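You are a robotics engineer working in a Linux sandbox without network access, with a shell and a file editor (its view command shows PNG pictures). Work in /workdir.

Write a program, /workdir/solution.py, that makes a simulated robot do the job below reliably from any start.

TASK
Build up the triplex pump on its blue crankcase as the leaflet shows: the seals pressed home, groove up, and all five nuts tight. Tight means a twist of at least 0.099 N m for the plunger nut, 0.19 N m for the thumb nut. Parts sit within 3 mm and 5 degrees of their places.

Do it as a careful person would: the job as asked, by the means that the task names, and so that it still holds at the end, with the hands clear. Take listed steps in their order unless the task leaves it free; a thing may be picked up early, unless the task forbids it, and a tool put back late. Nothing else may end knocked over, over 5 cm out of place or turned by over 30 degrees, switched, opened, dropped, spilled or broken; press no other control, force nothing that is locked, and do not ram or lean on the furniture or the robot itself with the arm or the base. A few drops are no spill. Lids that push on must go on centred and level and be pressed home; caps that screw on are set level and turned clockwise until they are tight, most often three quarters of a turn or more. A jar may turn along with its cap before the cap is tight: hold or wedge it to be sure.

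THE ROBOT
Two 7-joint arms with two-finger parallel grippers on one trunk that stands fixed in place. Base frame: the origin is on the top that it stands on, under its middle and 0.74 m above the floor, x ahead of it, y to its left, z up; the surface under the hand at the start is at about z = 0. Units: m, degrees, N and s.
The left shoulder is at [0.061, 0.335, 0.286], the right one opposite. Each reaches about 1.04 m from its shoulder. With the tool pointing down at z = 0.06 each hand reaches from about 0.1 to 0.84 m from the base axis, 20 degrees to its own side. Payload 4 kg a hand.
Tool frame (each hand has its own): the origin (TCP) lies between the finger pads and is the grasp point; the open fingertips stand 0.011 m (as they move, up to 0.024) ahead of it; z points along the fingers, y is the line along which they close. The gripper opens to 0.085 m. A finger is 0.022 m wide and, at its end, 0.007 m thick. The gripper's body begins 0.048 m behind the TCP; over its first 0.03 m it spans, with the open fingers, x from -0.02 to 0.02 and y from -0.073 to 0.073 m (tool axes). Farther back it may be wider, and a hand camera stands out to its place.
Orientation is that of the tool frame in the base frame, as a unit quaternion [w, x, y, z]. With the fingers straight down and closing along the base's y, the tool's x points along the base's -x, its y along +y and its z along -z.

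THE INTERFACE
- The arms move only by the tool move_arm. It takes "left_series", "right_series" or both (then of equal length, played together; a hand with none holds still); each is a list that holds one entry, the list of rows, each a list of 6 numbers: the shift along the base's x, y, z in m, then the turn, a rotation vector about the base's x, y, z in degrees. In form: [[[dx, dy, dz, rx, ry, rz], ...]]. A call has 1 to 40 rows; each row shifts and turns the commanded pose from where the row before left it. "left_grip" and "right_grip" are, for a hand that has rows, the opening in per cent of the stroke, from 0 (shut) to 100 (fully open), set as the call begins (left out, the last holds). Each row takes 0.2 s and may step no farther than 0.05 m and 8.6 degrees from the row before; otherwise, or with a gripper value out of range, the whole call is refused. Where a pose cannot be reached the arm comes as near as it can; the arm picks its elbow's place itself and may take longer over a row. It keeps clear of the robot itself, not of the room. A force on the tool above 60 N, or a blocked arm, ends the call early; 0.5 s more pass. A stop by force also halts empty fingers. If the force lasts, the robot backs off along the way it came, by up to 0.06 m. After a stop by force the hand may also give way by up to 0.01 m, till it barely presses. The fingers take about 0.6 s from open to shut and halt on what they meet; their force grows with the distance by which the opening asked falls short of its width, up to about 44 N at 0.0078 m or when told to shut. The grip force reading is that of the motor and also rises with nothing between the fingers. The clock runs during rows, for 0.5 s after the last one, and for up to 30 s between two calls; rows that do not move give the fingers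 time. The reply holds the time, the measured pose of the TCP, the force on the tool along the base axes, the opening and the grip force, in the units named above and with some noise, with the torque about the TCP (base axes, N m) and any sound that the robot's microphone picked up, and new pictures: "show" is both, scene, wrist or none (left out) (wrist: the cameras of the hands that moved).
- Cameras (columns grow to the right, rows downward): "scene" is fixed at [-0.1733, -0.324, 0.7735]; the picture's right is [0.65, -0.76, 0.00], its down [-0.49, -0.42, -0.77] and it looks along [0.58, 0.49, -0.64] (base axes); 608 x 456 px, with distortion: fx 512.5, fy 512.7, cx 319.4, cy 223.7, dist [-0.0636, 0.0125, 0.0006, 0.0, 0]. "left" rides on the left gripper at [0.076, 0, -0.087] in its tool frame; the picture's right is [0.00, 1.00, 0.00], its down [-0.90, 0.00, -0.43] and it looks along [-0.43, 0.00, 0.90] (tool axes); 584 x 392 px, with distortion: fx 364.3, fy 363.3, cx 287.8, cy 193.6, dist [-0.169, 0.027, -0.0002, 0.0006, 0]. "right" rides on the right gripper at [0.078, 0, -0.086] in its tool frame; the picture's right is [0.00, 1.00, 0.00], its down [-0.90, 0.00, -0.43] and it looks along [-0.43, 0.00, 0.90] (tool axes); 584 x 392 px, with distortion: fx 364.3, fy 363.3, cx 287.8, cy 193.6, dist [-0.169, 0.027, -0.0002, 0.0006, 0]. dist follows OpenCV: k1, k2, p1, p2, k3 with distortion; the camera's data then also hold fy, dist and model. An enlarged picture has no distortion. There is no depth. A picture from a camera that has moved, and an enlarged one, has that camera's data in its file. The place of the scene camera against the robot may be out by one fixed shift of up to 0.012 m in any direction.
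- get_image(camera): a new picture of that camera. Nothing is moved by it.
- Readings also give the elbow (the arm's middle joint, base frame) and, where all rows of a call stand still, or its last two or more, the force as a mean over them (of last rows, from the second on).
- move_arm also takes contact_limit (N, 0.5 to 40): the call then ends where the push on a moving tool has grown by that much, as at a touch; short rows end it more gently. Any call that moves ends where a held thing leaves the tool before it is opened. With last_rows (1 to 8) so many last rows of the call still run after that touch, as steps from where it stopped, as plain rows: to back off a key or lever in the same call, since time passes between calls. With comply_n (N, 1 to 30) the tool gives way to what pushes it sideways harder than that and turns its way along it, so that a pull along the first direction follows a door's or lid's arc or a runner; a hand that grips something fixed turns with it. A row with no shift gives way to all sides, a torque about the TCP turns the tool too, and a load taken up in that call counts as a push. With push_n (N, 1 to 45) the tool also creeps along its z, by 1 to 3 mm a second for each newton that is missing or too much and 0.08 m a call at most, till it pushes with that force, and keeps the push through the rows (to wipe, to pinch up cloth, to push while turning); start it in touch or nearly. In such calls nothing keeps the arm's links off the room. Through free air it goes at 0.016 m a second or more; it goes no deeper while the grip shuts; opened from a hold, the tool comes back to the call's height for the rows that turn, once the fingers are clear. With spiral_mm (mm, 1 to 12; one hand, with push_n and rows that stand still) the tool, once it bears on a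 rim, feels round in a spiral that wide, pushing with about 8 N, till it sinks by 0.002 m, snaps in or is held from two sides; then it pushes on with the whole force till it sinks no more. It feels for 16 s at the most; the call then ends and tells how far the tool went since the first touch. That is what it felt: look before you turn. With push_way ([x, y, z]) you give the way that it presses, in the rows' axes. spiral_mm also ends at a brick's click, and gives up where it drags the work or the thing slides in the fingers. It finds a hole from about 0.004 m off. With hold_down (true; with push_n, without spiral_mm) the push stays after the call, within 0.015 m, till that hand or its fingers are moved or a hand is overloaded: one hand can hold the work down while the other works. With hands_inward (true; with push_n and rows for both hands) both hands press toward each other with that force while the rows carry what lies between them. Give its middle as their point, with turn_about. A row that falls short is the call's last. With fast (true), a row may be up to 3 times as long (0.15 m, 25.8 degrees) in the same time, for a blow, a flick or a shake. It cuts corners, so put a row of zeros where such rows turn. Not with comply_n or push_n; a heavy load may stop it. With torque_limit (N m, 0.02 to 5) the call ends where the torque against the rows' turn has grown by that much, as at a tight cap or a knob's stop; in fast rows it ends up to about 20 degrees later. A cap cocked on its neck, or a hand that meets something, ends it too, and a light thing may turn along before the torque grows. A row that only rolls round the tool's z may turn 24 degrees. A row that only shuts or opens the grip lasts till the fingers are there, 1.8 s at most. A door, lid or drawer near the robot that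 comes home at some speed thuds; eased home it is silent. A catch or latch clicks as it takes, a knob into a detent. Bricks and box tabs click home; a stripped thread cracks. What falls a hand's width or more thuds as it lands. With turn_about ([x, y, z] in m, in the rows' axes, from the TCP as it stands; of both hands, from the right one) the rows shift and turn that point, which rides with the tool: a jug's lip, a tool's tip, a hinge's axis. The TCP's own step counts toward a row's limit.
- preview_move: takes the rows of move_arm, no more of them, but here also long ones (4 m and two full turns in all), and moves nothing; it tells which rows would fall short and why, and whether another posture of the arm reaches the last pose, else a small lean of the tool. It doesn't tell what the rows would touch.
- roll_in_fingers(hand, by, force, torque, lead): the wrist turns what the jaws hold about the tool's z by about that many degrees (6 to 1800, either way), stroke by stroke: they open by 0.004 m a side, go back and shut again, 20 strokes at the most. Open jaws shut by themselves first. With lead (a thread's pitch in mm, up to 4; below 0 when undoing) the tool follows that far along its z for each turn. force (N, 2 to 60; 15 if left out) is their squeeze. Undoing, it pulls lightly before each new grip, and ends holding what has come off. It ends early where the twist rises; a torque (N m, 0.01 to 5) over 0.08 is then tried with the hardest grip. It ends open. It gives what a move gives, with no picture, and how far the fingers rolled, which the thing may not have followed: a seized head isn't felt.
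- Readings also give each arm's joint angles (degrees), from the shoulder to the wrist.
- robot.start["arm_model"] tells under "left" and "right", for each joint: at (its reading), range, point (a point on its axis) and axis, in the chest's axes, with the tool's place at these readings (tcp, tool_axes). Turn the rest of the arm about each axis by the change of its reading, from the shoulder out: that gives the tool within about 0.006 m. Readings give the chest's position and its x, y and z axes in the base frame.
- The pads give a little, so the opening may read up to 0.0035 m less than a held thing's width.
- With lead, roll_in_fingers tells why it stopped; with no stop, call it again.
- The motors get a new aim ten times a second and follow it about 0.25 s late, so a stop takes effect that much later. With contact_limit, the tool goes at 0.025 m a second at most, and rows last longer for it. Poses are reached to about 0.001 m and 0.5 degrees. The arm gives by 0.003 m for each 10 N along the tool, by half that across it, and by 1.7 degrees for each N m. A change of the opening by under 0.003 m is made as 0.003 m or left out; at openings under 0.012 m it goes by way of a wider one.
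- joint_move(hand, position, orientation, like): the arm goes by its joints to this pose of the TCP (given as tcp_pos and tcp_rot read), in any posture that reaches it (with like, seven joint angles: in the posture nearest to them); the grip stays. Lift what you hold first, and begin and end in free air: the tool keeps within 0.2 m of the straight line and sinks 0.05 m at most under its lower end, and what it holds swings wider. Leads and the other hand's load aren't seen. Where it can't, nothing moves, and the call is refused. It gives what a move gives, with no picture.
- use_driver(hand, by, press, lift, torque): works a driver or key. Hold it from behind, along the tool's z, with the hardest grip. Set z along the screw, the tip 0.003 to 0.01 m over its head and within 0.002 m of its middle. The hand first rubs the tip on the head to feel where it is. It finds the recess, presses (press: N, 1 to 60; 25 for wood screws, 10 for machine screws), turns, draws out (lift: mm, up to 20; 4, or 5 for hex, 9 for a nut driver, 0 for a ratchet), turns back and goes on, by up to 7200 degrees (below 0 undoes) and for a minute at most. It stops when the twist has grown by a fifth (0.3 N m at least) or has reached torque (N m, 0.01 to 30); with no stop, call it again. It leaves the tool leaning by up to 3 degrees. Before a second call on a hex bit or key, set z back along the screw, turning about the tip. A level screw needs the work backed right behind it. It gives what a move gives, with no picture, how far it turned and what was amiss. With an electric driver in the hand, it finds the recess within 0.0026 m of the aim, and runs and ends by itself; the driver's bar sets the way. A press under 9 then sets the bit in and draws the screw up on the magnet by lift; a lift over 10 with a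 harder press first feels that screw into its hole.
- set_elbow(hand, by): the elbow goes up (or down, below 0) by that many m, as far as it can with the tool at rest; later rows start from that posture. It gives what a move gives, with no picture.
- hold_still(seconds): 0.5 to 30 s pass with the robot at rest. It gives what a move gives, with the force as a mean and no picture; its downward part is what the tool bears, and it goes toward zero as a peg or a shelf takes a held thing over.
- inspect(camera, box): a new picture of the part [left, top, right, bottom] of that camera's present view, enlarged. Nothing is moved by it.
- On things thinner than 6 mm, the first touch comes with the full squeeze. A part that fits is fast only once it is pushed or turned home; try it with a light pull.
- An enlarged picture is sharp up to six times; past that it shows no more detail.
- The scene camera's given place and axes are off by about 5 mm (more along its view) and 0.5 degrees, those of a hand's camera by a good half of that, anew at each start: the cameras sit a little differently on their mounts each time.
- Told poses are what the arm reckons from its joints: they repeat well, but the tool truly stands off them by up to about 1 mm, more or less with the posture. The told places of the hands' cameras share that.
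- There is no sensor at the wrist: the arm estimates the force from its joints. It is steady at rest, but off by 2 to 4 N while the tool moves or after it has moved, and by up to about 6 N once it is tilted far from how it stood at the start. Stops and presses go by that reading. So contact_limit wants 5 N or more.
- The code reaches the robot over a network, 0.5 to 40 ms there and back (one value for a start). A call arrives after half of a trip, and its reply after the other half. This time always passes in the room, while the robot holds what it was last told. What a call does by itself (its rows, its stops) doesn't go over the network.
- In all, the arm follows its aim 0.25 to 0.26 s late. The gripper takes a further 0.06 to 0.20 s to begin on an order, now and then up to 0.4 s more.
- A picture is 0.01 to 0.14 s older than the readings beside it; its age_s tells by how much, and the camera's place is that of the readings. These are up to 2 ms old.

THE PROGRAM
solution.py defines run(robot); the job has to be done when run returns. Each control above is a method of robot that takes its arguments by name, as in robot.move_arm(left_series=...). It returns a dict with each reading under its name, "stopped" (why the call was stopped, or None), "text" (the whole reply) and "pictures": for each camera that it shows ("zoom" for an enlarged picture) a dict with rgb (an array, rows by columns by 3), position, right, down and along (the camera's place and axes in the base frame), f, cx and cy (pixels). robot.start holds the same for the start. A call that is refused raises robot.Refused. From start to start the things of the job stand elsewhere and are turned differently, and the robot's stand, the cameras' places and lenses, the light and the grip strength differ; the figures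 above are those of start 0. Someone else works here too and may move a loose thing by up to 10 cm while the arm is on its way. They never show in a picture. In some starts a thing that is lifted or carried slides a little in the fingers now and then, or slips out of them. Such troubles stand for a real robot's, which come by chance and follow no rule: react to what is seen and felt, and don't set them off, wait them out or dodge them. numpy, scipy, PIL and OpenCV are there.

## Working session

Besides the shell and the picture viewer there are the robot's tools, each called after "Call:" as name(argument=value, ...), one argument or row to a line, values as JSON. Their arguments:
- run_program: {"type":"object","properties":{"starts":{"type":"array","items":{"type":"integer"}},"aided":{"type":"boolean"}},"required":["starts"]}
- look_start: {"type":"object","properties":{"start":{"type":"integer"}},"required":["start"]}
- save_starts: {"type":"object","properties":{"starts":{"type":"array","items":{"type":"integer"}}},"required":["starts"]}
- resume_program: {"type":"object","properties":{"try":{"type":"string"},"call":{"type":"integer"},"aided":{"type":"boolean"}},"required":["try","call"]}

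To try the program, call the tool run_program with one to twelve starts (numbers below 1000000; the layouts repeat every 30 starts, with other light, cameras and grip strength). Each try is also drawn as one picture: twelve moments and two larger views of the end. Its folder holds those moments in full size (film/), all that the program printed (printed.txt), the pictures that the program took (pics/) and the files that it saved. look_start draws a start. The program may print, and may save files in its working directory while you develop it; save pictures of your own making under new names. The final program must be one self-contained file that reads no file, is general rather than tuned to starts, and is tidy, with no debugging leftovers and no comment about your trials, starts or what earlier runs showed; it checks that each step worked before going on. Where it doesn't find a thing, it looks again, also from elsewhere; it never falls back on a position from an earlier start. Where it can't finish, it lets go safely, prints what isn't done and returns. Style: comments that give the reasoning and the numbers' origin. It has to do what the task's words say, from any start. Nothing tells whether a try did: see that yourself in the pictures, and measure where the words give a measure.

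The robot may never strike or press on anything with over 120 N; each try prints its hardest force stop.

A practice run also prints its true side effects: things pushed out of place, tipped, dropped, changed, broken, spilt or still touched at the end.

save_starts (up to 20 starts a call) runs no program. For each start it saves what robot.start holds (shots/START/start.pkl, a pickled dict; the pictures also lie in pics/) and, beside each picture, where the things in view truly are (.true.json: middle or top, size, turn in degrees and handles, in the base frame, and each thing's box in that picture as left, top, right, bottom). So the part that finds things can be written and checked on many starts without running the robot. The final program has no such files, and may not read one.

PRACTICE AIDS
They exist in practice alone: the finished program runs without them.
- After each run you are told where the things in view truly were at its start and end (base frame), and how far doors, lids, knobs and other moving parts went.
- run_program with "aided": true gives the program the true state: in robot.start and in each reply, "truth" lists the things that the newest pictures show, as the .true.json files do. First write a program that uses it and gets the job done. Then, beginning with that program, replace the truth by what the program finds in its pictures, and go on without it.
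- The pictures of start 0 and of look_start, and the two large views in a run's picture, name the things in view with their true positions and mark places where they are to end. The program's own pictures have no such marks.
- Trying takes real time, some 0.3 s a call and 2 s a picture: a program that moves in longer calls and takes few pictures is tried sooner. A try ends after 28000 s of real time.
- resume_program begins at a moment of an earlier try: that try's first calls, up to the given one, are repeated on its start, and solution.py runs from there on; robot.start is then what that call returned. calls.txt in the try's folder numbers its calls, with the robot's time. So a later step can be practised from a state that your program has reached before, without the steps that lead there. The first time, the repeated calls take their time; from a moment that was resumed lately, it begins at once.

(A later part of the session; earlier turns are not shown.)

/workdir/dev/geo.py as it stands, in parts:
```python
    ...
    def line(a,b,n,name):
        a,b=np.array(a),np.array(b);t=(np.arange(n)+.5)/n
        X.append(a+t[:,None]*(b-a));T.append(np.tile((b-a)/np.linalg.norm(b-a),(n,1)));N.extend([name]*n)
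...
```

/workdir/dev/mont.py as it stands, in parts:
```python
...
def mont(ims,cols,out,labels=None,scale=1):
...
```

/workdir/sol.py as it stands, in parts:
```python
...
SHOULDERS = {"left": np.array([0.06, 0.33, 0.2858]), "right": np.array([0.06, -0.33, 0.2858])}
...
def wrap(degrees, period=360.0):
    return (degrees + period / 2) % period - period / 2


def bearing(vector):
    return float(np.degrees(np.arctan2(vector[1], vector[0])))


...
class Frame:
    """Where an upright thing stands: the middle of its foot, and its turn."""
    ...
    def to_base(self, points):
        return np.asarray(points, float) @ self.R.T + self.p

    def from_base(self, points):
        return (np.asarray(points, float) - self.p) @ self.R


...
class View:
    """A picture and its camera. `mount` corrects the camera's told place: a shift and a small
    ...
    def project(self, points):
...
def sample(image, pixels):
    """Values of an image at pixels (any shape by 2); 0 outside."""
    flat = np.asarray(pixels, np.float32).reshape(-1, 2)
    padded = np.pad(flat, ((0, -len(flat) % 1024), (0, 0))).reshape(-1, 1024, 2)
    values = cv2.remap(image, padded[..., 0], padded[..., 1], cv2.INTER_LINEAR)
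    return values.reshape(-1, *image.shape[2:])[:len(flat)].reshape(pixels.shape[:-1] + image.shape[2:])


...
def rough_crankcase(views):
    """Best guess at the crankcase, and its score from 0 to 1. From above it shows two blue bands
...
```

```bash
cd /workdir && cat dev/base.py dev/mont.py dev/t1.py; ls dev runs view | head -150
```

```text
import numpy as np, cv2, pickle, json
from scipy.spatial.transform import Rotation as Rot
def q2R(q): return Rot.from_quat([q[1],q[2],q[3],q[0]]).as_matrix()
def R2q(R):
    q=Rot.from_matrix(R).as_quat(); return [float(q[3]),float(q[0]),float(q[1]),float(q[2])]
DOWN=np.diag([-1.,1,-1])
def rz(a): return Rot.from_euler('z',a,degrees=True).as_matrix()
def ry(a): return Rot.from_euler('y',a,degrees=True).as_matrix()
def rx(a): return Rot.from_euler('x',a,degrees=True).as_matrix()
class Arm:
    def __init__(s,robot,h):
        s.r=robot;s.h=h;s.last=robot.start
        s.p=np.array(robot.start[h+'_tcp_pos']);s.R=q2R(robot.start[h+'_tcp_rot'])
    def sync(s,o):
        s.last=o
        s.p=np.array(o[s.h+'_tcp_pos']);s.R=q2R(o[s.h+'_tcp_rot'])
    def go(s,p=None,R=None,grip=None,step=0.04,n=None,**kw):
        p=s.p if p is None else np.array(p,float);R=s.R if R is None else R
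        d=p-s.p;w=Rot.from_matrix(R@s.R.T).as_rotvec(degrees=True)
        if n is None: n=max(1,int(np.ceil(max(np.linalg.norm(d)/step,np.linalg.norm(w)/8))))
        a={s.h+'_series':[[list(map(float,np.r_[d/n,w/n]))]*n]}
        if grip is not None:a[s.h+'_grip']=grip
        o=s.r.move_arm(**a,**kw); s.last=o
        if o['stopped']: s.sync(o)
        else: s.p=p;s.R=R
        return o
def proj(pic,P):
    P=np.atleast_2d(P)-pic['position']
    x=P@pic['right']/(P@pic['along']);y=P@pic['down']/(P@pic['along'])
    if 'dist' in pic and pic['dist'] is not None:
        k1,k2,p1,p2,k3=pic['dist'];r2=x*x+y*y;g=1+k1*r2+k2*r2*r2+k3*r2**3
        x,y=x*g+2*p1*x*y+p2*(r2+2*x*x),y*g+p1*(r2+2*y*y)+2*p2*x*y
    return np.c_[pic['f']*x+pic['cx'],pic.get('fy',pic['f'])*y+pic['cy']]
def zoom(robot,cam,pic,P,rad):
    u=proj(pic,P)[0];d=(np.array(P)-pic['position'])@pic['along'];r=rad*pic['f']/d
    H,W=pic['rgb'].shape[:2]
    b=[max(0,u[0]-r*W/H),max(0,u[1]-r),min(W,u[0]+r*W/H),min(H,u[1]+r)]
    return robot.inspect(camera=cam,box=[int(round(v)) for v in b])
def ori(yaw,tilt=0): return rz(yaw)@ry(-tilt)@DOWN
CAM=np.array([0.077,0,-0.0865]);ALONG=np.array([-0.434,0,0.901])
def view(P,yaw,tilt,d,up=0):
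    R=ori(yaw,tilt); a=Rot.from_euler('y',-up,degrees=True).apply(ALONG)
    return np.array(P)-R@(CAM+a*d),R
LOG=[]
def keep(o,h,tag):
    for c,p in o['pictures'].items():
        LOG.append(dict(tag=tag,cam=c,hand=h,pic=p,o={k:v for k,v in o.items() if k!='pictures'}))
def dump(): pickle.dump(LOG,open('log.pkl','wb'))
SIDE={'left':1,'right':-1}
def shoulder(h): return np.array([0.06,0.33*SIDE[h],0.2858])
L1,L2,L3=0.4208,0.3143,0.3095
def posture(h,p,R):
    w=np.array(p)-L3*R[:,2]-shoulder(h);d=np.linalg.norm(w)
    c=(d*d-L1*L1-L2*L2)/(2*L1*L2)
    if abs(c)>1: return None
    j4=np.arccos(c);az=np.degrees(np.arctan2(w[1],w[0]))
    j2=np.arctan2(np.hypot(w[0],w[1]),w[2])-np.arctan2(L2*np.sin(j4),L1+L2*c)
    M=(rz(az)@ry(np.degrees(j2+j4))).T@R@np.diag([-1.,-1,1])
    a,b,cc=Rot.from_matrix(M).as_euler('ZYZ',degrees=True)
    s=SIDE[h]
    return np.array([-s*az,np.degrees(j2),0,np.degrees(j4),s*a,b,s*cc])
def jm(A,p,R):
    q=posture(A.h,p,R);t0=A.last['t']
    o=A.r.joint_move(hand=A.h,position=[float(v) for v in p],orientation=R2q(R),like=[float(v) for v in q])
    A.last=o;A.p=np.array(p,float);A.R=R
    print('jm',q.round(0),o[A.h+'_joint angles'],'err',(np.array(o[A.h+'_tcp_pos'])-p).round(4),'t',o['t'],o['stopped'],extra(o))
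    return o
def extra(o): return [x for x in o['text'].split('\n') if not x.startswith(('left','right','chest','t:','stopped in'))]
def mv(A,p=None,R=None,**k):
    o=A.go(p,R,**k);q=posture(A.h,A.p,A.R)
    print('mv',None if q is None else q.round(0),o[A.h+'_joint angles'],'err',(np.array(o[A.h+'_tcp_pos'])-A.p).round(4),np.linalg.norm(Rot.from_matrix(q2R(o[A.h+'_tcp_rot'])@A.R.T).as_rotvec(degrees=True)).round(2),'F',o[A.h+'_contact_force'],'t',o['t'],o['stopped'],extra(o))
    return o
np.set_printoptions(precision=4,suppress=True,linewidth=200)
def tr(o,name,near):
    T=[t for t in o.get('truth',[]) if t['name']==name]
    if not T: return None
    t=min(T,key=lambda t:np.linalg.norm(np.array(t['centre'][:2])-near[:2]));return {k:v for k,v in t.items() if k not in('size','name')}
def rep(A,tag,o=None):
    o=o or A.last;h=A.h
    print(tag,'t',o['t'],'p',o[h+'_tcp_pos'],'F',o[h+'_contact_force'],'Tz',o[h+'_ft_torque'][2],'w',o[h+'_width'],o[h+'_finger_force'],'j7',o[h+'_joint angles'][2],o[h+'_joint angles'][6],(o['stopped'] or '')[:70],extra(o))
def pct(w): return w/0.085*100
def tip(w): return .0243-(.057-np.sqrt(.057**2-(w/2-.0055)**2))
def settle(A):
    for k in range(2):
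        o=A.last;e=A.p-o[A.h+'_tcp_pos']
        if np.abs(e).max()<.00025: break
        A.last=A.r.move_arm(**{A.h+'_series':[[[float(v) for v in e]+[0,0,0],[0]*6]]})
        print('  settle',e*1000,(A.p-A.last[A.h+'_tcp_pos'])*1000)
def pick(A,xy,R,z,w):
    mv(A,[A.p[0],A.p[1],max(.2,A.p[2])])
    mv(A,[*xy,.2],R,grip=pct(w+.016));A.go([*xy,z+.03]);A.go([*xy,z],step=.008);rep(A,'down')
    A.go(grip=0,n=1);rep(A,'shut');A.go([*xy,.2]);rep(A,'up')
def shot(A,name,P,rad=.03):
    o=A.r.get_image(camera=A.h);z=zoom(A.r,A.h,o['pictures'][A.h],P,rad);print('   truth',tr(z,name,np.array(P)));keep(z,A.h,name)

def stroke(A,deg,dz=0,step=24,**k):
    n=int(np.ceil(abs(deg)/step))
    o=A.r.move_arm(**{A.h+'_series':[[[0,0,dz/n,0,0,-deg/n]]*n]},**k);A.last=o
    if o['stopped']: A.sync(o)
    else: A.p=A.p+[0,0,dz];A.R=rz(-deg)@A.R
    return o
import pickle,numpy as np,sys
from PIL import Image,ImageDraw
def mont(ims,cols,out,labels=None,scale=1):
    ims=[Image.fromarray(i) if isinstance(i,np.ndarray) else i for i in ims]
    if scale!=1: ims=[i.resize((int(i.width*scale),int(i.height*scale)),Image.LANCZOS) for i in ims]
    w=max(i.width for i in ims);h=max(i.height for i in ims)
    rows=(len(ims)+cols-1)//cols
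    M=Image.new('RGB',(w*cols,h*rows))
    for k,i in enumerate(ims):
        M.paste(i,((k%cols)*w,(k//cols)*h))
        if labels: ImageDraw.Draw(M).text(((k%cols)*w+3,(k//cols)*h+3),str(labels[k]),fill=(255,255,0))
    M.save(out)
if __name__=='__main__':
    for a in (0,6,12):
        ims=[pickle.load(open(f'shots/{s}/start.pkl','rb'))['pictures']['scene']['rgb'] for s in range(a,a+6)]
        mont(ims,3,f'view/sc{a}.png',list(range(a,a+6)))
import sys;sys.path[:0]=['.','dev']
from sol import *
import pickle,json,time
np.set_printoptions(precision=3,suppress=True)
U=[]
for s in range(30):
    st=pickle.load(open(f'shots/{s}/start.pkl','rb'));t=time.time()
    R={c:rough_crankcase([View(p)]) for c,p in st['pictures'].items()}
    T={}
    for c in ('scene','left','right'):
        for t_ in json.load(open(f'shots/{s}/pics/000_{c}.true.json'))['things']: T[(t_['name'],tuple(t_['centre']))]=t_
    l=[t for t in T.values() if t['name']=='leaflet']
    exp=None
    if l: exp=Frame(l[0]['centre'],l[0]['yaw']).to_base([0,-.269,0])[:2]
    print(s,' | '.join(f"{c[0]} {f.p[:2] if f else None} {f.yaw if f else ''} {sc:.2f}" for c,(f,sc) in R.items()),exp,l and l[0]['yaw']%180)
    f=max(R.values(),key=lambda r:r[1])[0];f=Frame(f.p,wrap(f.yaw-90,180)+90)
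    U+=[f.from_base(t['centre'])[:2] for t in T.values() if t['name'].split()[0] in('ceramic','brass','plunger','thumb','pump')]
U=np.array(U);print(U.min(0),U.max(0),np.percentile(U,[2,98],axis=0))
dev:
base.py
geo.py
kin_test.py
mont.py
t1.py

runs:
003_start0
004_start0
005_start0
006_start0
007_start0
008_start0
009_start0

view:
013_zoom.png
017_zoom.png
a.png
b.png
dist.png
sc0.png
sc12.png
sc6.png
```

View /workdir/start0/pics/000_scene.png

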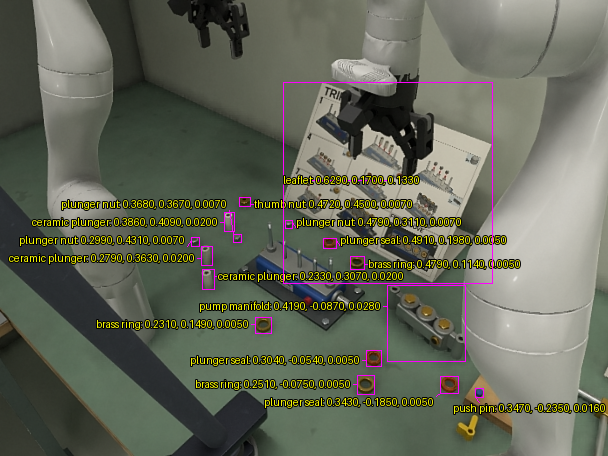

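View /workdir/view/dist.png

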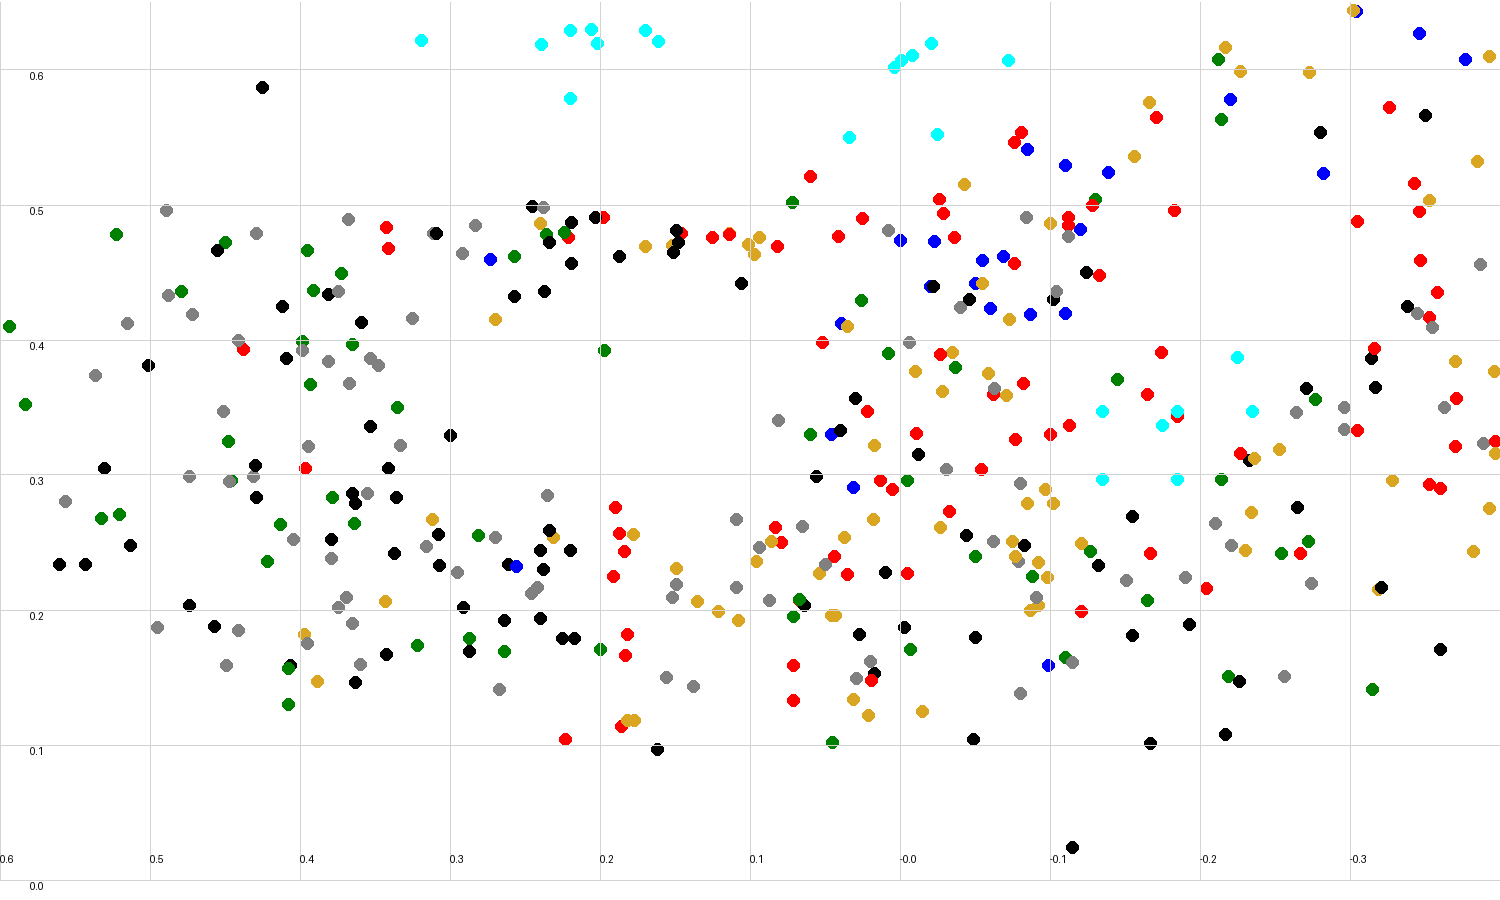

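View /workdir/view/sc6.png

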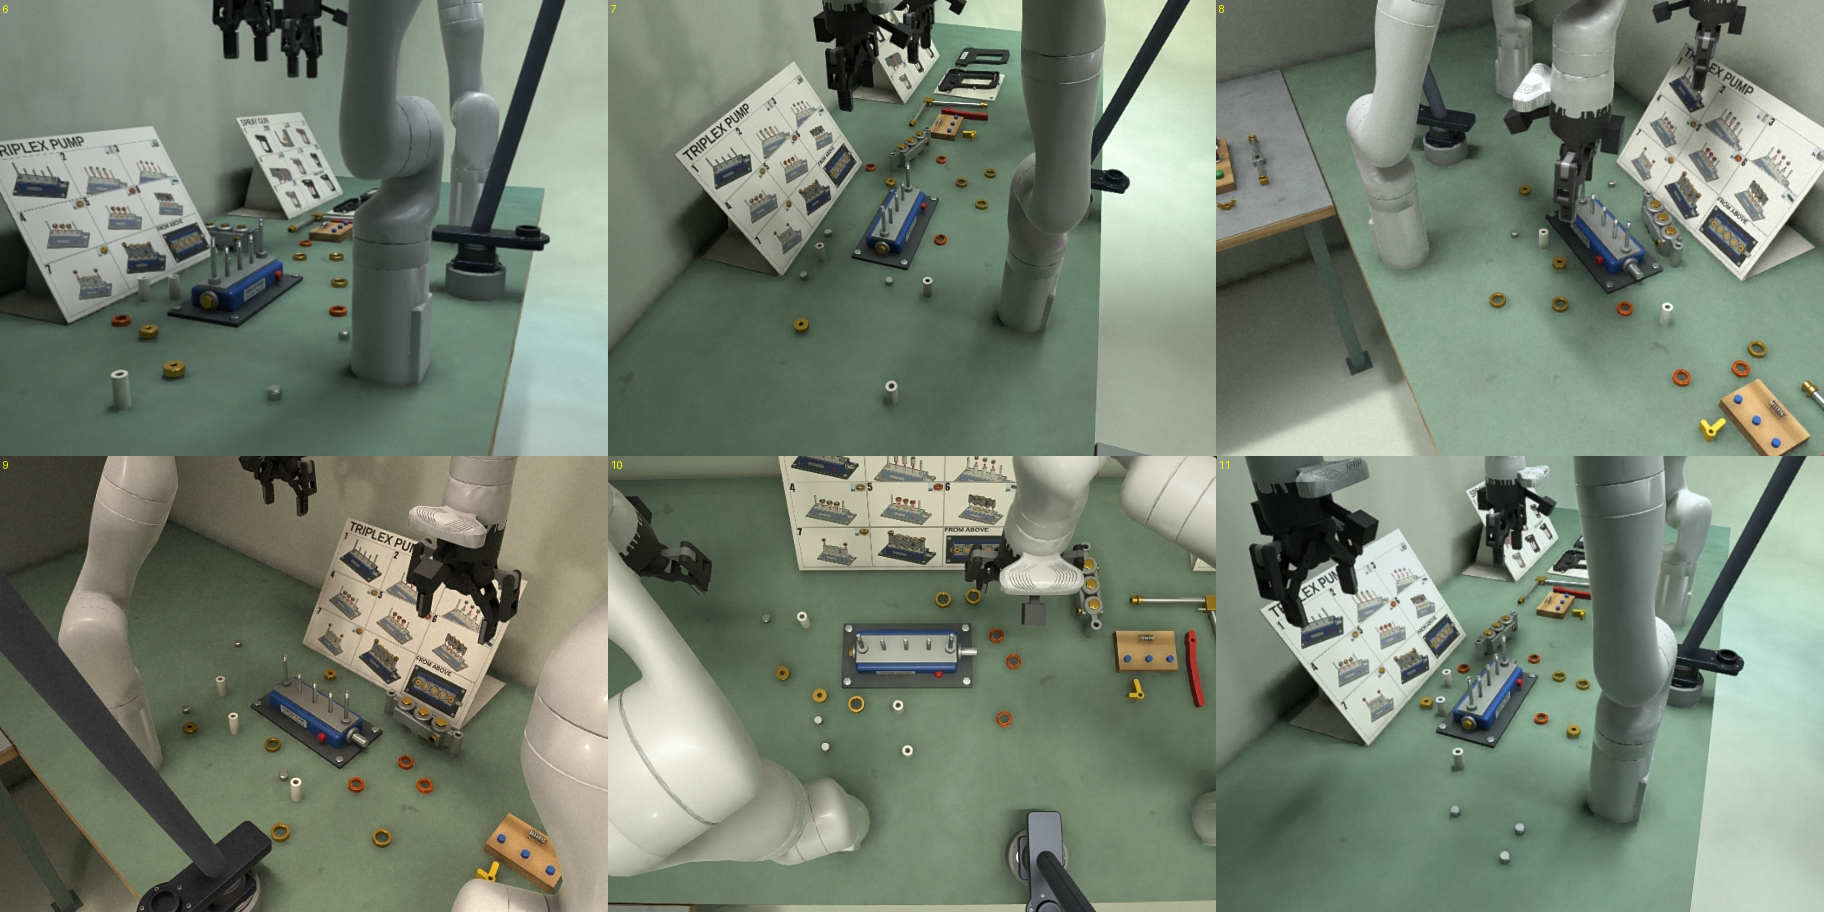

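```bash
cd /workdir && cat > dev/t2.py <<'EOF'
import sys;sys.path[:0]=['.','dev']
from sol import *
import pickle,json,time
np.set_printoptions(precision=2,suppress=True)
for s in range(30):
    st=pickle.load(open(f'shots/{s}/start.pkl','rb'))
    f,sc=rough_crankcase([View(p) for p in st['pictures'].values()]);f=Frame(f.p,wrap(f.yaw-90,180)+90)
    T={}
    for c in ('scene','left','right'):
        for t_ in json.load(open(f'shots/{s}/pics/000_{c}.true.json'))['things']: T[(t_['name'],tuple(t_['centre']))]=t_
    l=[t for t in T.values() if t['name']=='leaflet']
    out=[]
    for h in('left','right'):
        q=st[h+'_tcp_rot'];R=Rotation.from_quat([*q[1:],q[0]]).as_matrix()
        out.append(f"{h[0]} {np.array(st[h+'_tcp_pos'])} uv{f.from_base(st[h+'_tcp_pos'])[:2]} yaw{bearing(-R[:,0]):.0f} j7 {st[h+'_joint angles'][6]:.0f} sh{f.from_base(SHOULDERS[h])[:2]}")
    print(s,f.p[:2],f.yaw,'leaf',f.from_base(l[0]['centre'])[:2] if l else None,*out)
print(l[0]); print({t['name'] for t in T.values()})
EOF
python3 dev/t2.py
```

```text
0 [0.36 0.17] 90.0 leaf [ 0.   -0.27] l [0.45 0.45 0.4 ] uv[ 0.28 -0.09] yaw0 j7 -156 sh[0.16 0.3 ] r [0.38 0.01 0.36] uv[-0.15 -0.02] yaw-0 j7 133 sh[-0.5  0.3]
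1 [0.36 0.27] 90.0 leaf None l [0.36 0.5  0.37] uv[0.23 0.  ] yaw-0 j7 -148 sh[0.06 0.3 ] r [0.38 0.03 0.29] uv[-0.24 -0.02] yaw-0 j7 131 sh[-0.6  0.3]
2 [0.31 0.27] 90.0 leaf None l [0.4  0.43 0.39] uv[ 0.16 -0.09] yaw0 j7 -159 sh[0.06 0.25] r [0.37 0.06 0.3 ] uv[-0.21 -0.06] yaw-0 j7 130 sh[-0.6   0.25]
3 [0.36 0.21] 90.0 leaf None l [0.41 0.52 0.34] uv[ 0.31 -0.05] yaw-0 j7 -146 sh[0.12 0.3 ] r [0.37 0.04 0.27] uv[-0.18 -0.01] yaw-0 j7 131 sh[-0.54  0.3 ]
4 [ 0.42 -0.26] 132.0 leaf [ 0.02 -0.27] l [ 0.46 -0.02  0.4 ] uv[ 0.15 -0.19] yaw0 j7 138 sh[ 0.68 -0.13] r [ 0.47 -0.57  0.31] uv[-0.26  0.17] yaw-0 j7 -136 sh[0.19 0.31]
5 [0.36 0.17] 90.0 leaf None l [0.36 0.29 0.4 ] uv[0.12 0.  ] yaw-0 j7 130 sh[0.16 0.3 ] r [ 0.45 -0.07  0.38] uv[-0.24 -0.09] yaw-0 j7 142 sh[-0.5  0.3]
6 [0.36 0.17] 90.0 leaf None l [0.33 0.18 0.39] uv[0.01 0.03] yaw-0 j7 151 sh[0.16 0.3 ] r [ 0.36 -0.1   0.37] uv[-0.27 -0.  ] yaw-0 j7 140 sh[-0.5  0.3]
7 [0.36 0.17] 90.0 leaf None l [0.39 0.25 0.36] uv[ 0.08 -0.03] yaw-0 j7 160 sh[0.16 0.3 ] r [ 0.37 -0.05  0.32] uv[-0.22 -0.01] yaw-0 j7 136 sh[-0.5  0.3]
8 [ 0.42 -0.19] 135.0 leaf [-0.   -0.26] l [ 0.54 -0.04  0.32] uv[ 0.02 -0.19] yaw-0 j7 142 sh[ 0.62 -0.11] r [ 0.41 -0.42  0.31] uv[-0.16  0.17] yaw-0 j7 -138 sh[0.15 0.35]
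9 [0.36 0.16] 90.0 leaf None l [0.51 0.39 0.34] uv[ 0.22 -0.15] yaw-0 j7 -149 sh[0.17 0.3 ] r [ 0.37 -0.08  0.34] uv[-0.24 -0.01] yaw-0 j7 137 sh[-0.49  0.3 ]
10 [0.36 0.22] 90.0 leaf [ 0.   -0.27] l [0.35 0.51 0.37] uv[0.3  0.01] yaw-0 j7 -146 sh[0.11 0.3 ] r [0.37 0.06 0.31] uv[-0.16 -0.01] yaw-0 j7 129 sh[-0.55  0.3 ]
11 [0.36 0.17] 90.0 leaf [-0.01 -0.26] l [0.43 0.46 0.36] uv[ 0.29 -0.07] yaw-0 j7 -155 sh[0.16 0.3 ] r [0.38 0.02 0.27] uv[-0.15 -0.01] yaw0 j7 132 sh[-0.5  0.3]
12 [ 0.42 -0.2 ] 132.0 leaf [ 0.01 -0.27] l [0.46 0.03 0.39] uv[ 0.14 -0.18] yaw-0 j7 142 sh[ 0.63 -0.09] r [ 0.47 -0.42  0.33] uv[-0.2   0.11] yaw-0 j7 -146 sh[0.14 0.35]
13 [0.36 0.22] 90.0 leaf [-0.   -0.27] l [0.38 0.5  0.37] uv[ 0.28 -0.02] yaw-0 j7 -147 sh[0.11 0.3 ] r [0.37 0.04 0.27] uv[-0.18 -0.01] yaw-0 j7 130 sh[-0.55  0.3 ]
14 [0.36 0.16] 90.0 leaf [ 0.05 -0.27] l [0.4  0.24 0.33] uv[ 0.08 -0.04] yaw-0 j7 136 sh[0.17 0.3 ] r [ 0.36 -0.09  0.35] uv[-0.25 -0.01] yaw-0 j7 139 sh[-0.49  0.3 ]
15 [0.36 0.17] 90.0 leaf [ 0.   -0.27] l [0.47 0.41 0.35] uv[ 0.24 -0.12] yaw-0 j7 -150 sh[0.16 0.3 ] r [ 0.38 -0.01  0.34] uv[-0.18 -0.02] yaw-0 j7 136 sh[-0.5  0.3]
16 [ 0.36 -0.2 ] 135.0 leaf [-0.01 -0.26] l [ 0.46 -0.01  0.37] uv[ 0.06 -0.2 ] yaw-0 j7 139 sh[ 0.58 -0.16] r [ 0.41 -0.48  0.37] uv[-0.23  0.16] yaw0 j7 -144 sh[0.12 0.31]
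17 [ 0.43 -0.2 ] 135.0 leaf [ 0.01 -0.27] l [ 0.45 -0.07  0.37] uv[ 0.07 -0.11] yaw-0 j7 136 sh[ 0.63 -0.11] r [ 0.39 -0.53  0.37] uv[-0.21  0.26] yaw-0 j7 -144 sh[0.16 0.35]
18 [0.31 0.22] 90.0 leaf [ 0.   -0.27] l [0.43 0.46 0.34] uv[ 0.24 -0.12] yaw-0 j7 -147 sh[0.11 0.25] r [0.37 0.06 0.33] uv[-0.16 -0.06] yaw-0 j7 129 sh[-0.55  0.25]
19 [0.36 0.23] 90.0 leaf [ 0.01 -0.26] l [0.47 0.56 0.34] uv[ 0.33 -0.11] yaw-0 j7 -138 sh[0.1 0.3] r [0.45 0.08 0.32] uv[-0.14 -0.09] yaw-0 j7 136 sh[-0.56  0.3 ]
20 [ 0.49 -0.26] 135.0 leaf [-0.01 -0.26] l [ 0.45 -0.08  0.32] uv[ 0.15 -0.1 ] yaw-0 j7 133 sh[ 0.72 -0.11] r [ 0.39 -0.6   0.35] uv[-0.17  0.31] yaw-0 j7 -136 sh[0.25 0.35]
21 [0.36 0.17] 90.0 leaf [-0.   -0.27] l [0.46 0.28 0.33] uv[ 0.11 -0.1 ] yaw-0 j7 153 sh[0.16 0.3 ] r [ 0.45 -0.07  0.37] uv[-0.24 -0.09] yaw-0 j7 141 sh[-0.5  0.3]
22 [ 0.44 -0.2 ] 135.0 leaf [ 0.02 -0.26] l [ 0.54 -0.06  0.32] uv[ 0.02 -0.17] yaw-0 j7 141 sh[ 0.64 -0.11] r [ 0.37 -0.57  0.33] uv[-0.22  0.31] yaw-0 j7 -138 sh[0.17 0.36]
23 [0.36 0.17] 90.0 leaf [ 0.03 -0.26] l [0.44 0.41 0.33] uv[ 0.24 -0.08] yaw-0 j7 -161 sh[0.16 0.3 ] r [ 0.38 -0.01  0.34] uv[-0.17 -0.02] yaw-0 j7 134 sh[-0.5  0.3]
24 [ 0.42 -0.2 ] 135.0 leaf [ 0.02 -0.27] l [ 0.54 -0.01  0.3 ] uv[ 0.05 -0.22] yaw0 j7 142 sh[ 0.63 -0.12] r [ 0.37 -0.5   0.31] uv[-0.18  0.25] yaw-0 j7 -145 sh[0.16 0.35]
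25 [ 0.35 -0.12] 135.0 leaf [-0.04 -0.25] l [0.46 0.03 0.37] uv[ 0.02 -0.18] yaw-0 j7 142 sh[ 0.52 -0.11] r [ 0.37 -0.27  0.39] uv[-0.13  0.09] yaw0 j7 133 sh[0.05 0.35]
26 [0.36 0.22] 90.0 leaf [ 0.1  -0.26] l [0.43 0.46 0.31] uv[ 0.24 -0.07] yaw-0 j7 -137 sh[0.11 0.3 ] r [0.37 0.04 0.3 ] uv[-0.18 -0.01] yaw-0 j7 131 sh[-0.55  0.3 ]
27 [ 0.42 -0.18] 135.0 leaf [-0.   -0.26] l [ 0.46 -0.07  0.37] uv[ 0.06 -0.11] yaw0 j7 128 sh[ 0.62 -0.11] r [ 0.38 -0.44  0.38] uv[-0.15  0.21] yaw0 j7 -159 sh[0.15 0.35]
28 [ 0.42 -0.19] 132.0 leaf [ 0.01 -0.26] l [ 0.46 -0.    0.37] uv[ 0.11 -0.15] yaw0 j7 137 sh[ 0.63 -0.08] r [ 0.38 -0.5   0.32] uv[-0.2   0.24] yaw-0 j7 -146 sh[0.14 0.36]
29 [ 0.42 -0.19] 135.0 leaf [-0.02 -0.26] l [ 0.54 -0.02  0.3 ] uv[ 0.04 -0.21] yaw-0 j7 142 sh[ 0.63 -0.12] r [ 0.4  -0.48  0.39] uv[-0.19  0.22] yaw-0 j7 -150 sh[0.16 0.35]
{'name': 'leaflet', 'centre': [0.62, -0.021, 0.133], 'size': [0.42, 0.193, 0.265], 'yaw': -45.0, 'tilt': 0, 'foot_top_z': [0.0, 0.265], 'box': [440, 131, 602, 377]}
{'pump manifold', 'ceramic plunger', 'thumb nut', 'plunger seal', 'plunger nut', 'leaflet', 'brass ring'}
```

```bash
cd /workdir && python3 -c "
import sys;sys.path[:0]=['.','dev']
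from mont import *
L=[l for r in('006','005') for l in pickle.load(open(f'runs/{r}_start0/log.pkl','rb'))]
print([(l['tag'],l['cam']) for l in L]); print(L[0]['pic'].keys()); print(L[0]['o'].keys())
mont([l['pic']['rgb'] for l in L[:9]],3,'view/a.png')
"
```

```text
[('cal', 'left'), ('cal', 'left'), ('cal', 'left'), ('cal', 'left'), ('cal', 'left'), ('cal', 'left'), ('cal', 'right'), ('cal', 'right'), ('cal', 'right'), ('cal', 'right'), ('cal', 'right'), ('prof', 'left'), ('prof', 'left'), ('prof', 'left'), ('cal', 'zoom'), ('cal', 'zoom'), ('cal', 'zoom'), ('cal', 'zoom'), ('cal', 'zoom'), ('cal', 'zoom'), ('cal', 'zoom'), ('cal', 'zoom'), ('cal', 'zoom'), ('cal', 'zoom'), ('cal', 'zoom'), ('cal', 'zoom'), ('cal', 'zoom'), ('cal', 'zoom'), ('cal', 'zoom'), ('cal', 'zoom'), ('prof', 'left'), ('prof', 'left'), ('prof', 'left'), ('trunk', 'left'), ('trunk', 'left')]
dict_keys(['position', 'right', 'down', 'along', 'f', 'cx', 'cy', 'fy', 'dist', 'model', 'age_s', 'rgb'])
dict_keys(['stopped', 'text', 't', 'left_tcp_pos', 'left_tcp_rot', 'left_contact_force', 'left_mean force', 'left_ft_torque', 'left_width', 'left_finger_force', 'left_joint angles', 'left_elbow', 'right_tcp_pos', 'right_tcp_rot', 'right_contact_force', 'right_mean force', 'right_ft_torque', 'right_width', 'right_finger_force', 'right_joint angles', 'right_elbow', "left joints allow a turn about the tool's z of", 'chest position', 'chest axes'])
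```

View /workdir/view/a.png

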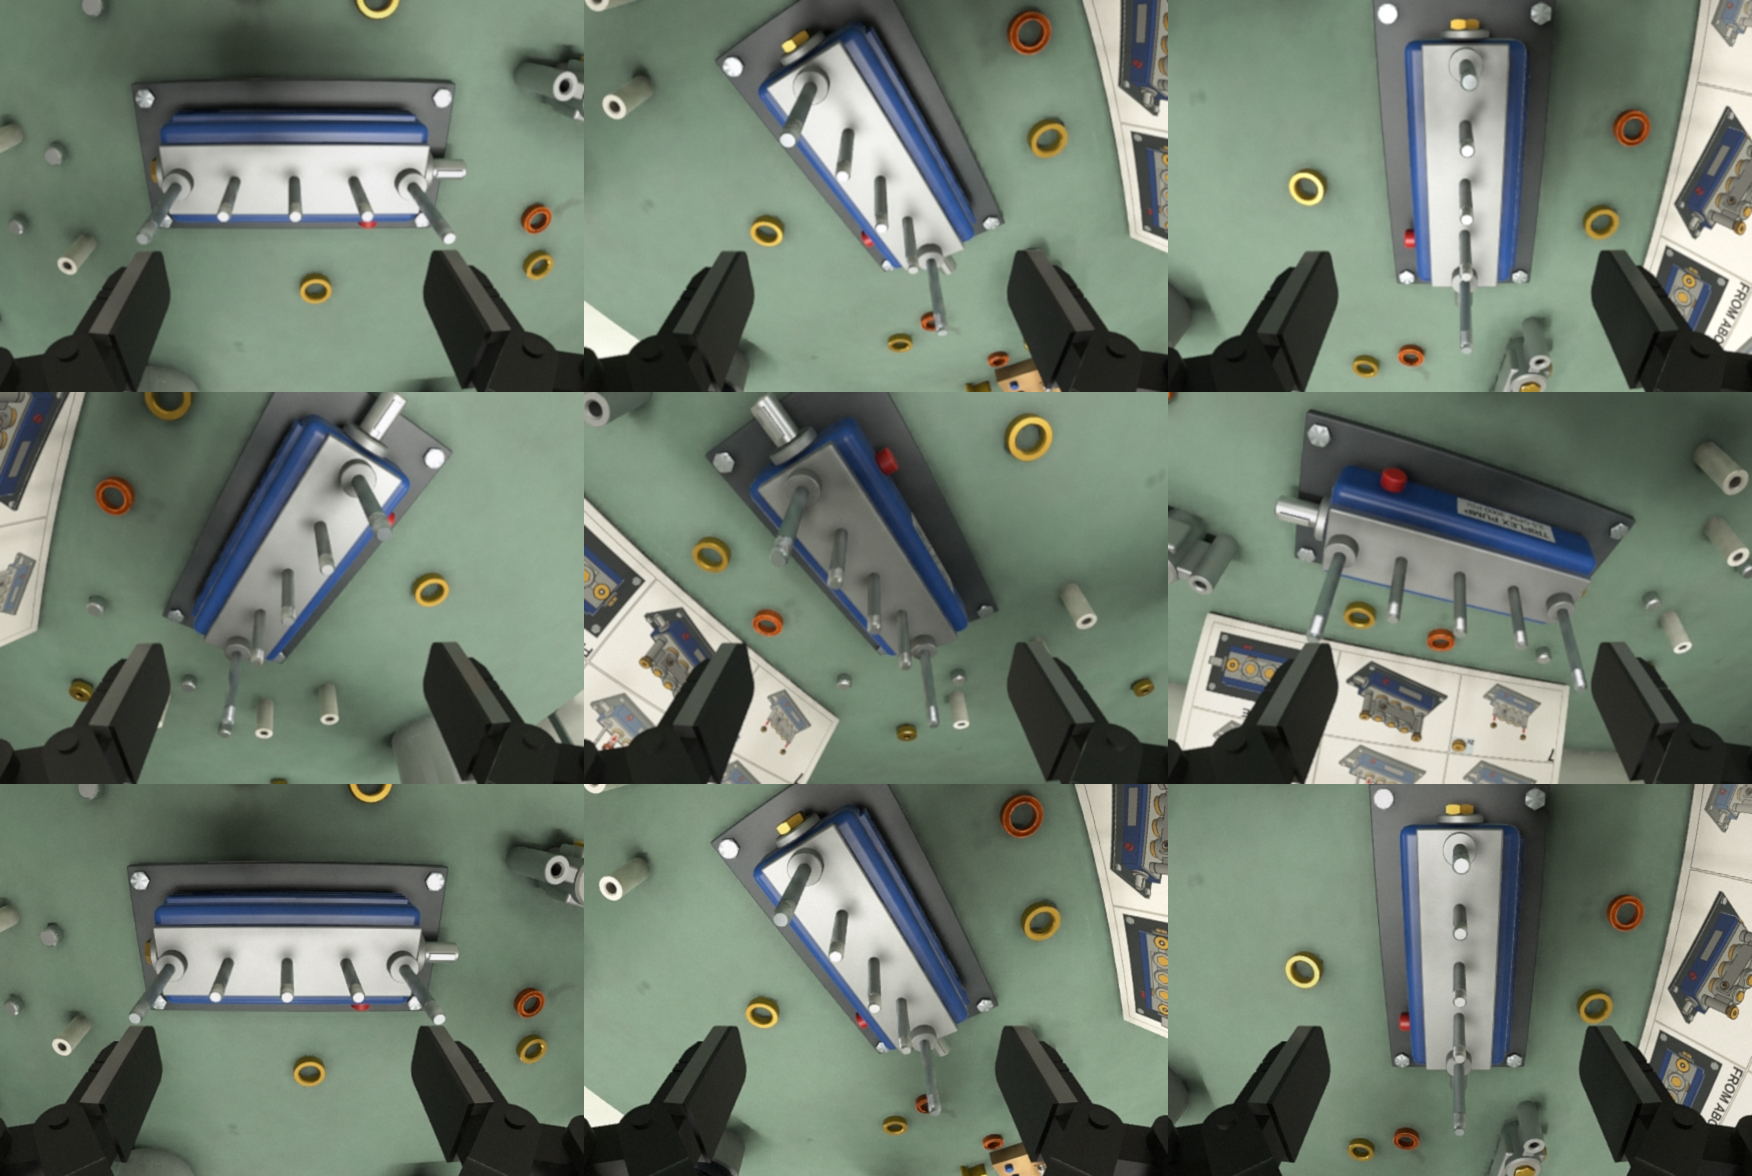

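```bash
cd /workdir && cat > dev/t3.py <<'EOF'
import sys;sys.path[:0]=['.','dev']
from sol import *
from mont import *
import pickle,json,time
ims=[];labs=[]
for s in (0,10,4,8,12,16,17,20,22,24,25,27):
    st=pickle.load(open(f'shots/{s}/start.pkl','rb'))
    f,sc=rough_crankcase([View(p) for p in st['pictures'].values()]);f=Frame(f.p,wrap(f.yaw-90,180)+90)
    us=np.arange(.9,-.7,-.003);vs=np.arange(-.6,.6,.003)
    G=np.stack(np.broadcast_arrays(us[None,:],vs[:,None],0.),-1)
    v=View(st['pictures']['scene']);im=sample(v.rgb,v.project(f.to_base(G))).copy()
    px=lambda u,v:(int((.9-u)/.003),int((v+.6)/.003))
    for vv in(-.3,-.4,-.5):cv2.line(im,px(.9,vv),px(-.7,vv),(255,0,255),1)
    for p in list(SHOULDERS.values())+[np.zeros(3)]:cv2.circle(im,px(*f.from_base(p)[:2]),15,(255,255,0),1)
    ims.append(im);labs.append(s)
mont(ims,3,'view/a.png',labs)
EOF
python3 dev/t3.py; python3 -c "
import pickle;st=pickle.load(open('shots/0/start.pkl','rb'));print([j['range'] for j in st['arm_model']['left']['joints']] if 'joints' in st['arm_model']['left'] else st['arm_model']['left'])"
```

```text
{'at': [5.7, 13.52, 30.91, 75.34, -6.9, 92.88, -155.93], 'range': [[-175.0, 175.0], [-126.0, 126.0], [-175.0, 175.0], [2.0, 145.0], [-175.0, 175.0], [-117.0, 117.0], [-175.0, 175.0]], 'point': [[0.06, 0.33, -0.1283], [0.0605, 0.3353, 0.0], [0.1101, 0.3368, 0.2046], [0.1617, 0.3262, 0.4084], [0.3542, 0.4055, 0.4184], [0.4508, 0.4487, 0.4239], [0.4512, 0.4486, 0.2565]], 'axis': [[0.0, 0.0, -1.0], [0.0993, 0.9951, 0.0], [0.2326, -0.0232, 0.9723], [-0.4118, 0.9033, 0.1201], [0.9113, 0.4085, 0.052], [-0.409, 0.9125, 0.0], [0.0016, 0.0007, -1.0]], 'slides': [False, False, False, False, False, False, False], 'tcp': [0.4514, 0.4487, 0.1144], 'tool_axes': [[-1.0, -0.0013, -0.0016], [-0.0013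, 1.0, 0.0007], [0.0016, 0.0007, -1.0]]}
```

View /workdir/view/a.png

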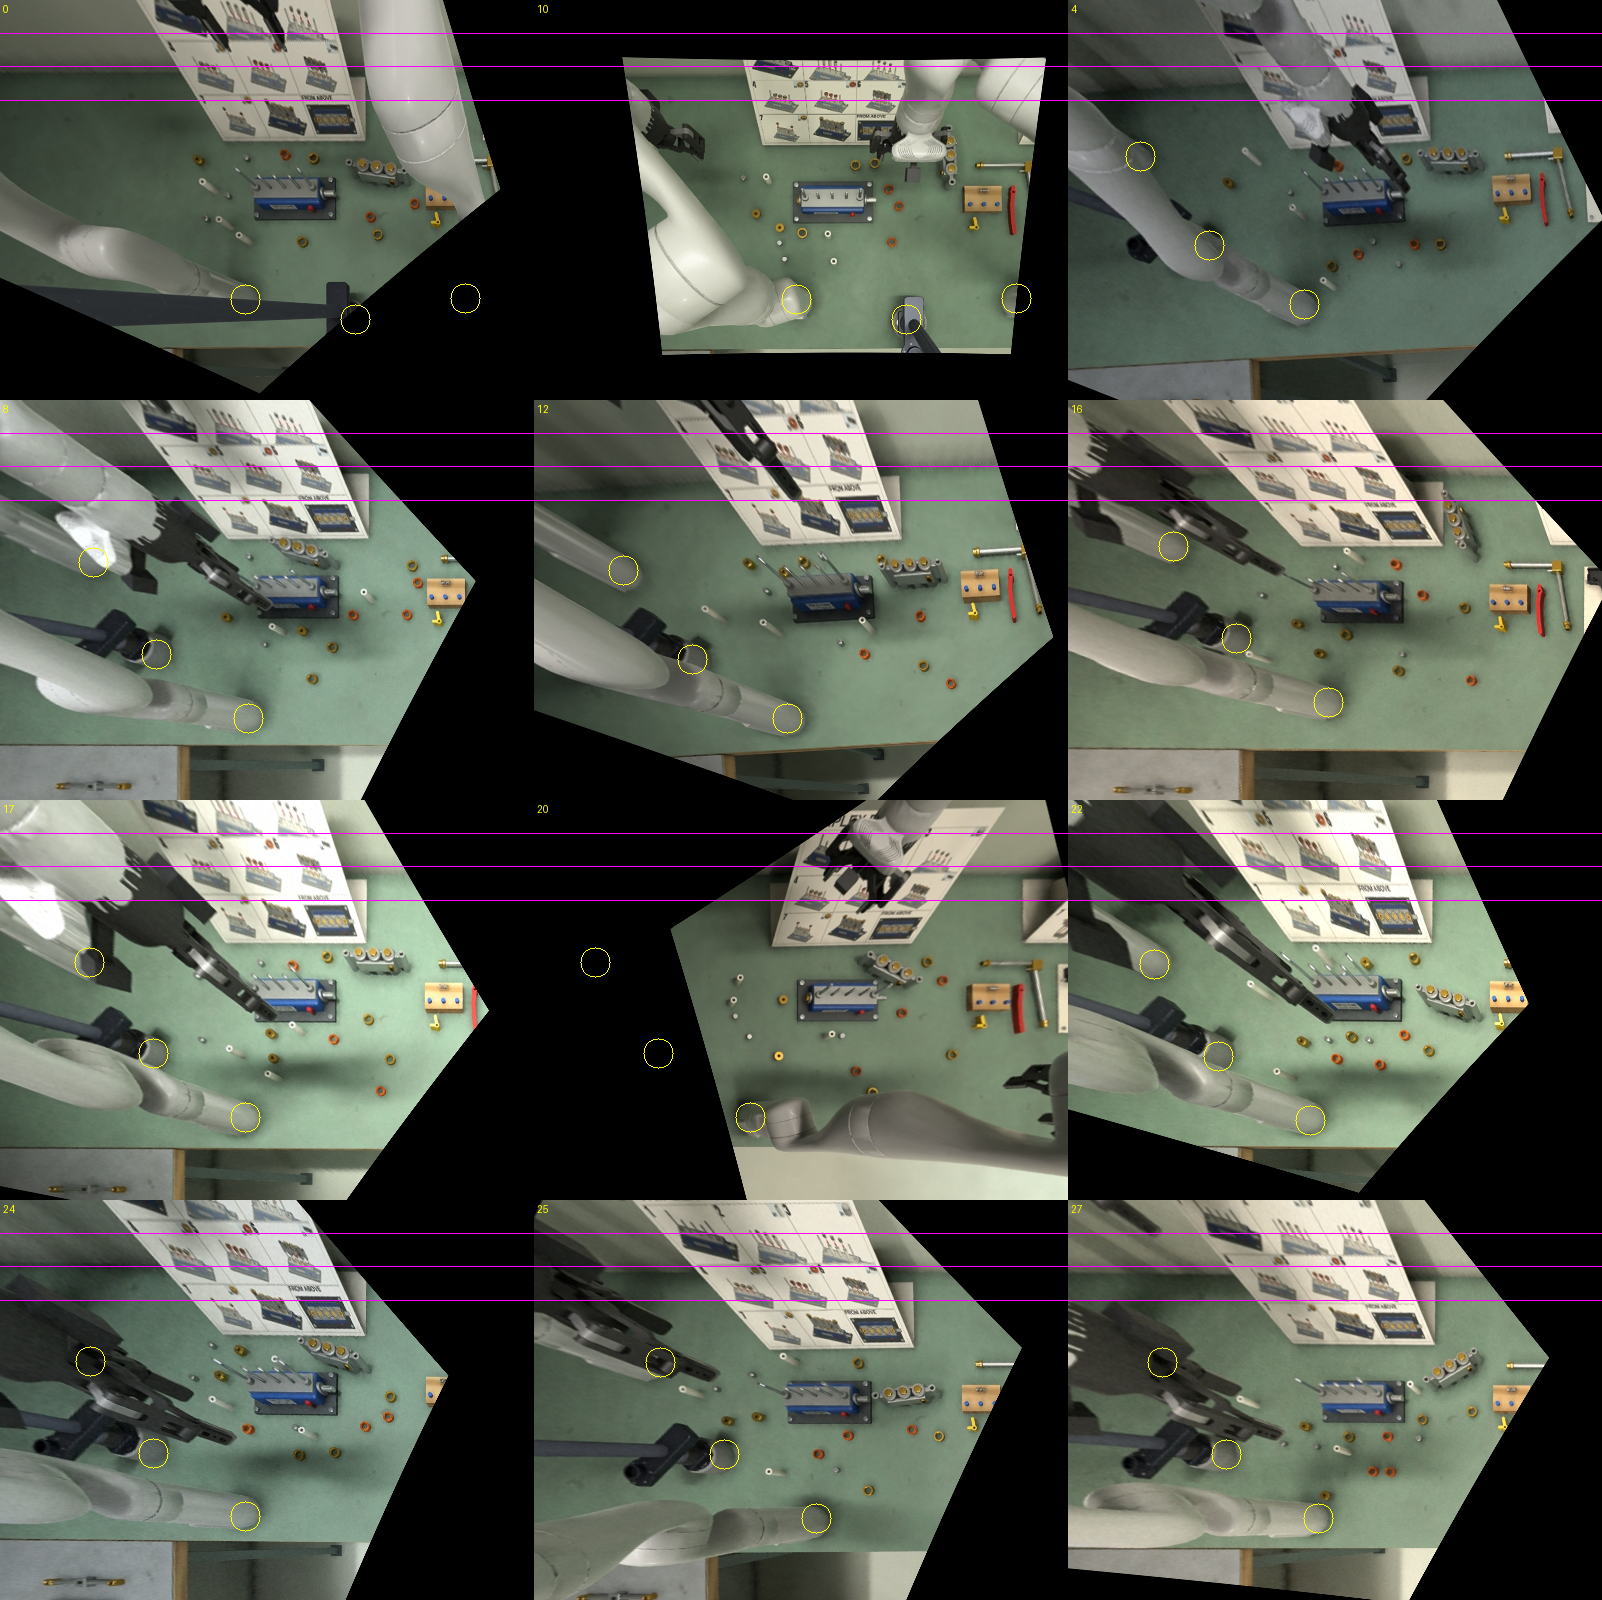

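```bash
cd /workdir && cat > dev/t4.py <<'EOF'
import sys;sys.path[:0]=['.','dev']
from sol import *
from mont import *
import pickle
ims=[]
def draw(v,s=2):
    im=cv2.resize(v.rgb,None,fx=s,fy=s,interpolation=cv2.INTER_CUBIC)
    def pts(P,c):
        for p in v.project(P):
            if abs(p).max()<3000:cv2.circle(im,tuple(np.round(p*s).astype(int)),1,c,-1)
    a=np.linspace(0,2*np.pi,40)
    for z in(0,.05):pts(np.c_[.05*np.cos(a),.05*np.sin(a),z+0*a],(255,0,255))
    t=np.linspace(0,1,20)
    for z in(.1,.15):
        for (x0,y0,x1,y1) in((.07,.03,.07,-.03),(.07,.03,-.08,.03),(.07,-.03,-.08,-.03)):pts(np.c_[x0+(x1-x0)*t,y0+(y1-y0)*t,z+0*t],(255,255,0))
    for z in np.arange(0,1,.1):pts(np.array([[0,0,z],[-.1,0,z],[-.2,0,z]]),(255,0,0))
    for sh in SHOULDERS.values():
        for z,r in((0,.048),(.15,.048),(.22,.09),(.286,.09),(.35,.09)):pts(np.c_[sh[0]+r*np.cos(a),sh[1]+r*np.sin(a),z+0*a],(0,255,255))
    return im
for s in (6,7,8,10):
    st=pickle.load(open(f'shots/{s}/start.pkl','rb'));ims.append(draw(View(st['pictures']['scene'])))
mont(ims,2,'view/a.png',scale=.8)
EOF
python3 dev/t4.py
```

```text
(no output)
```

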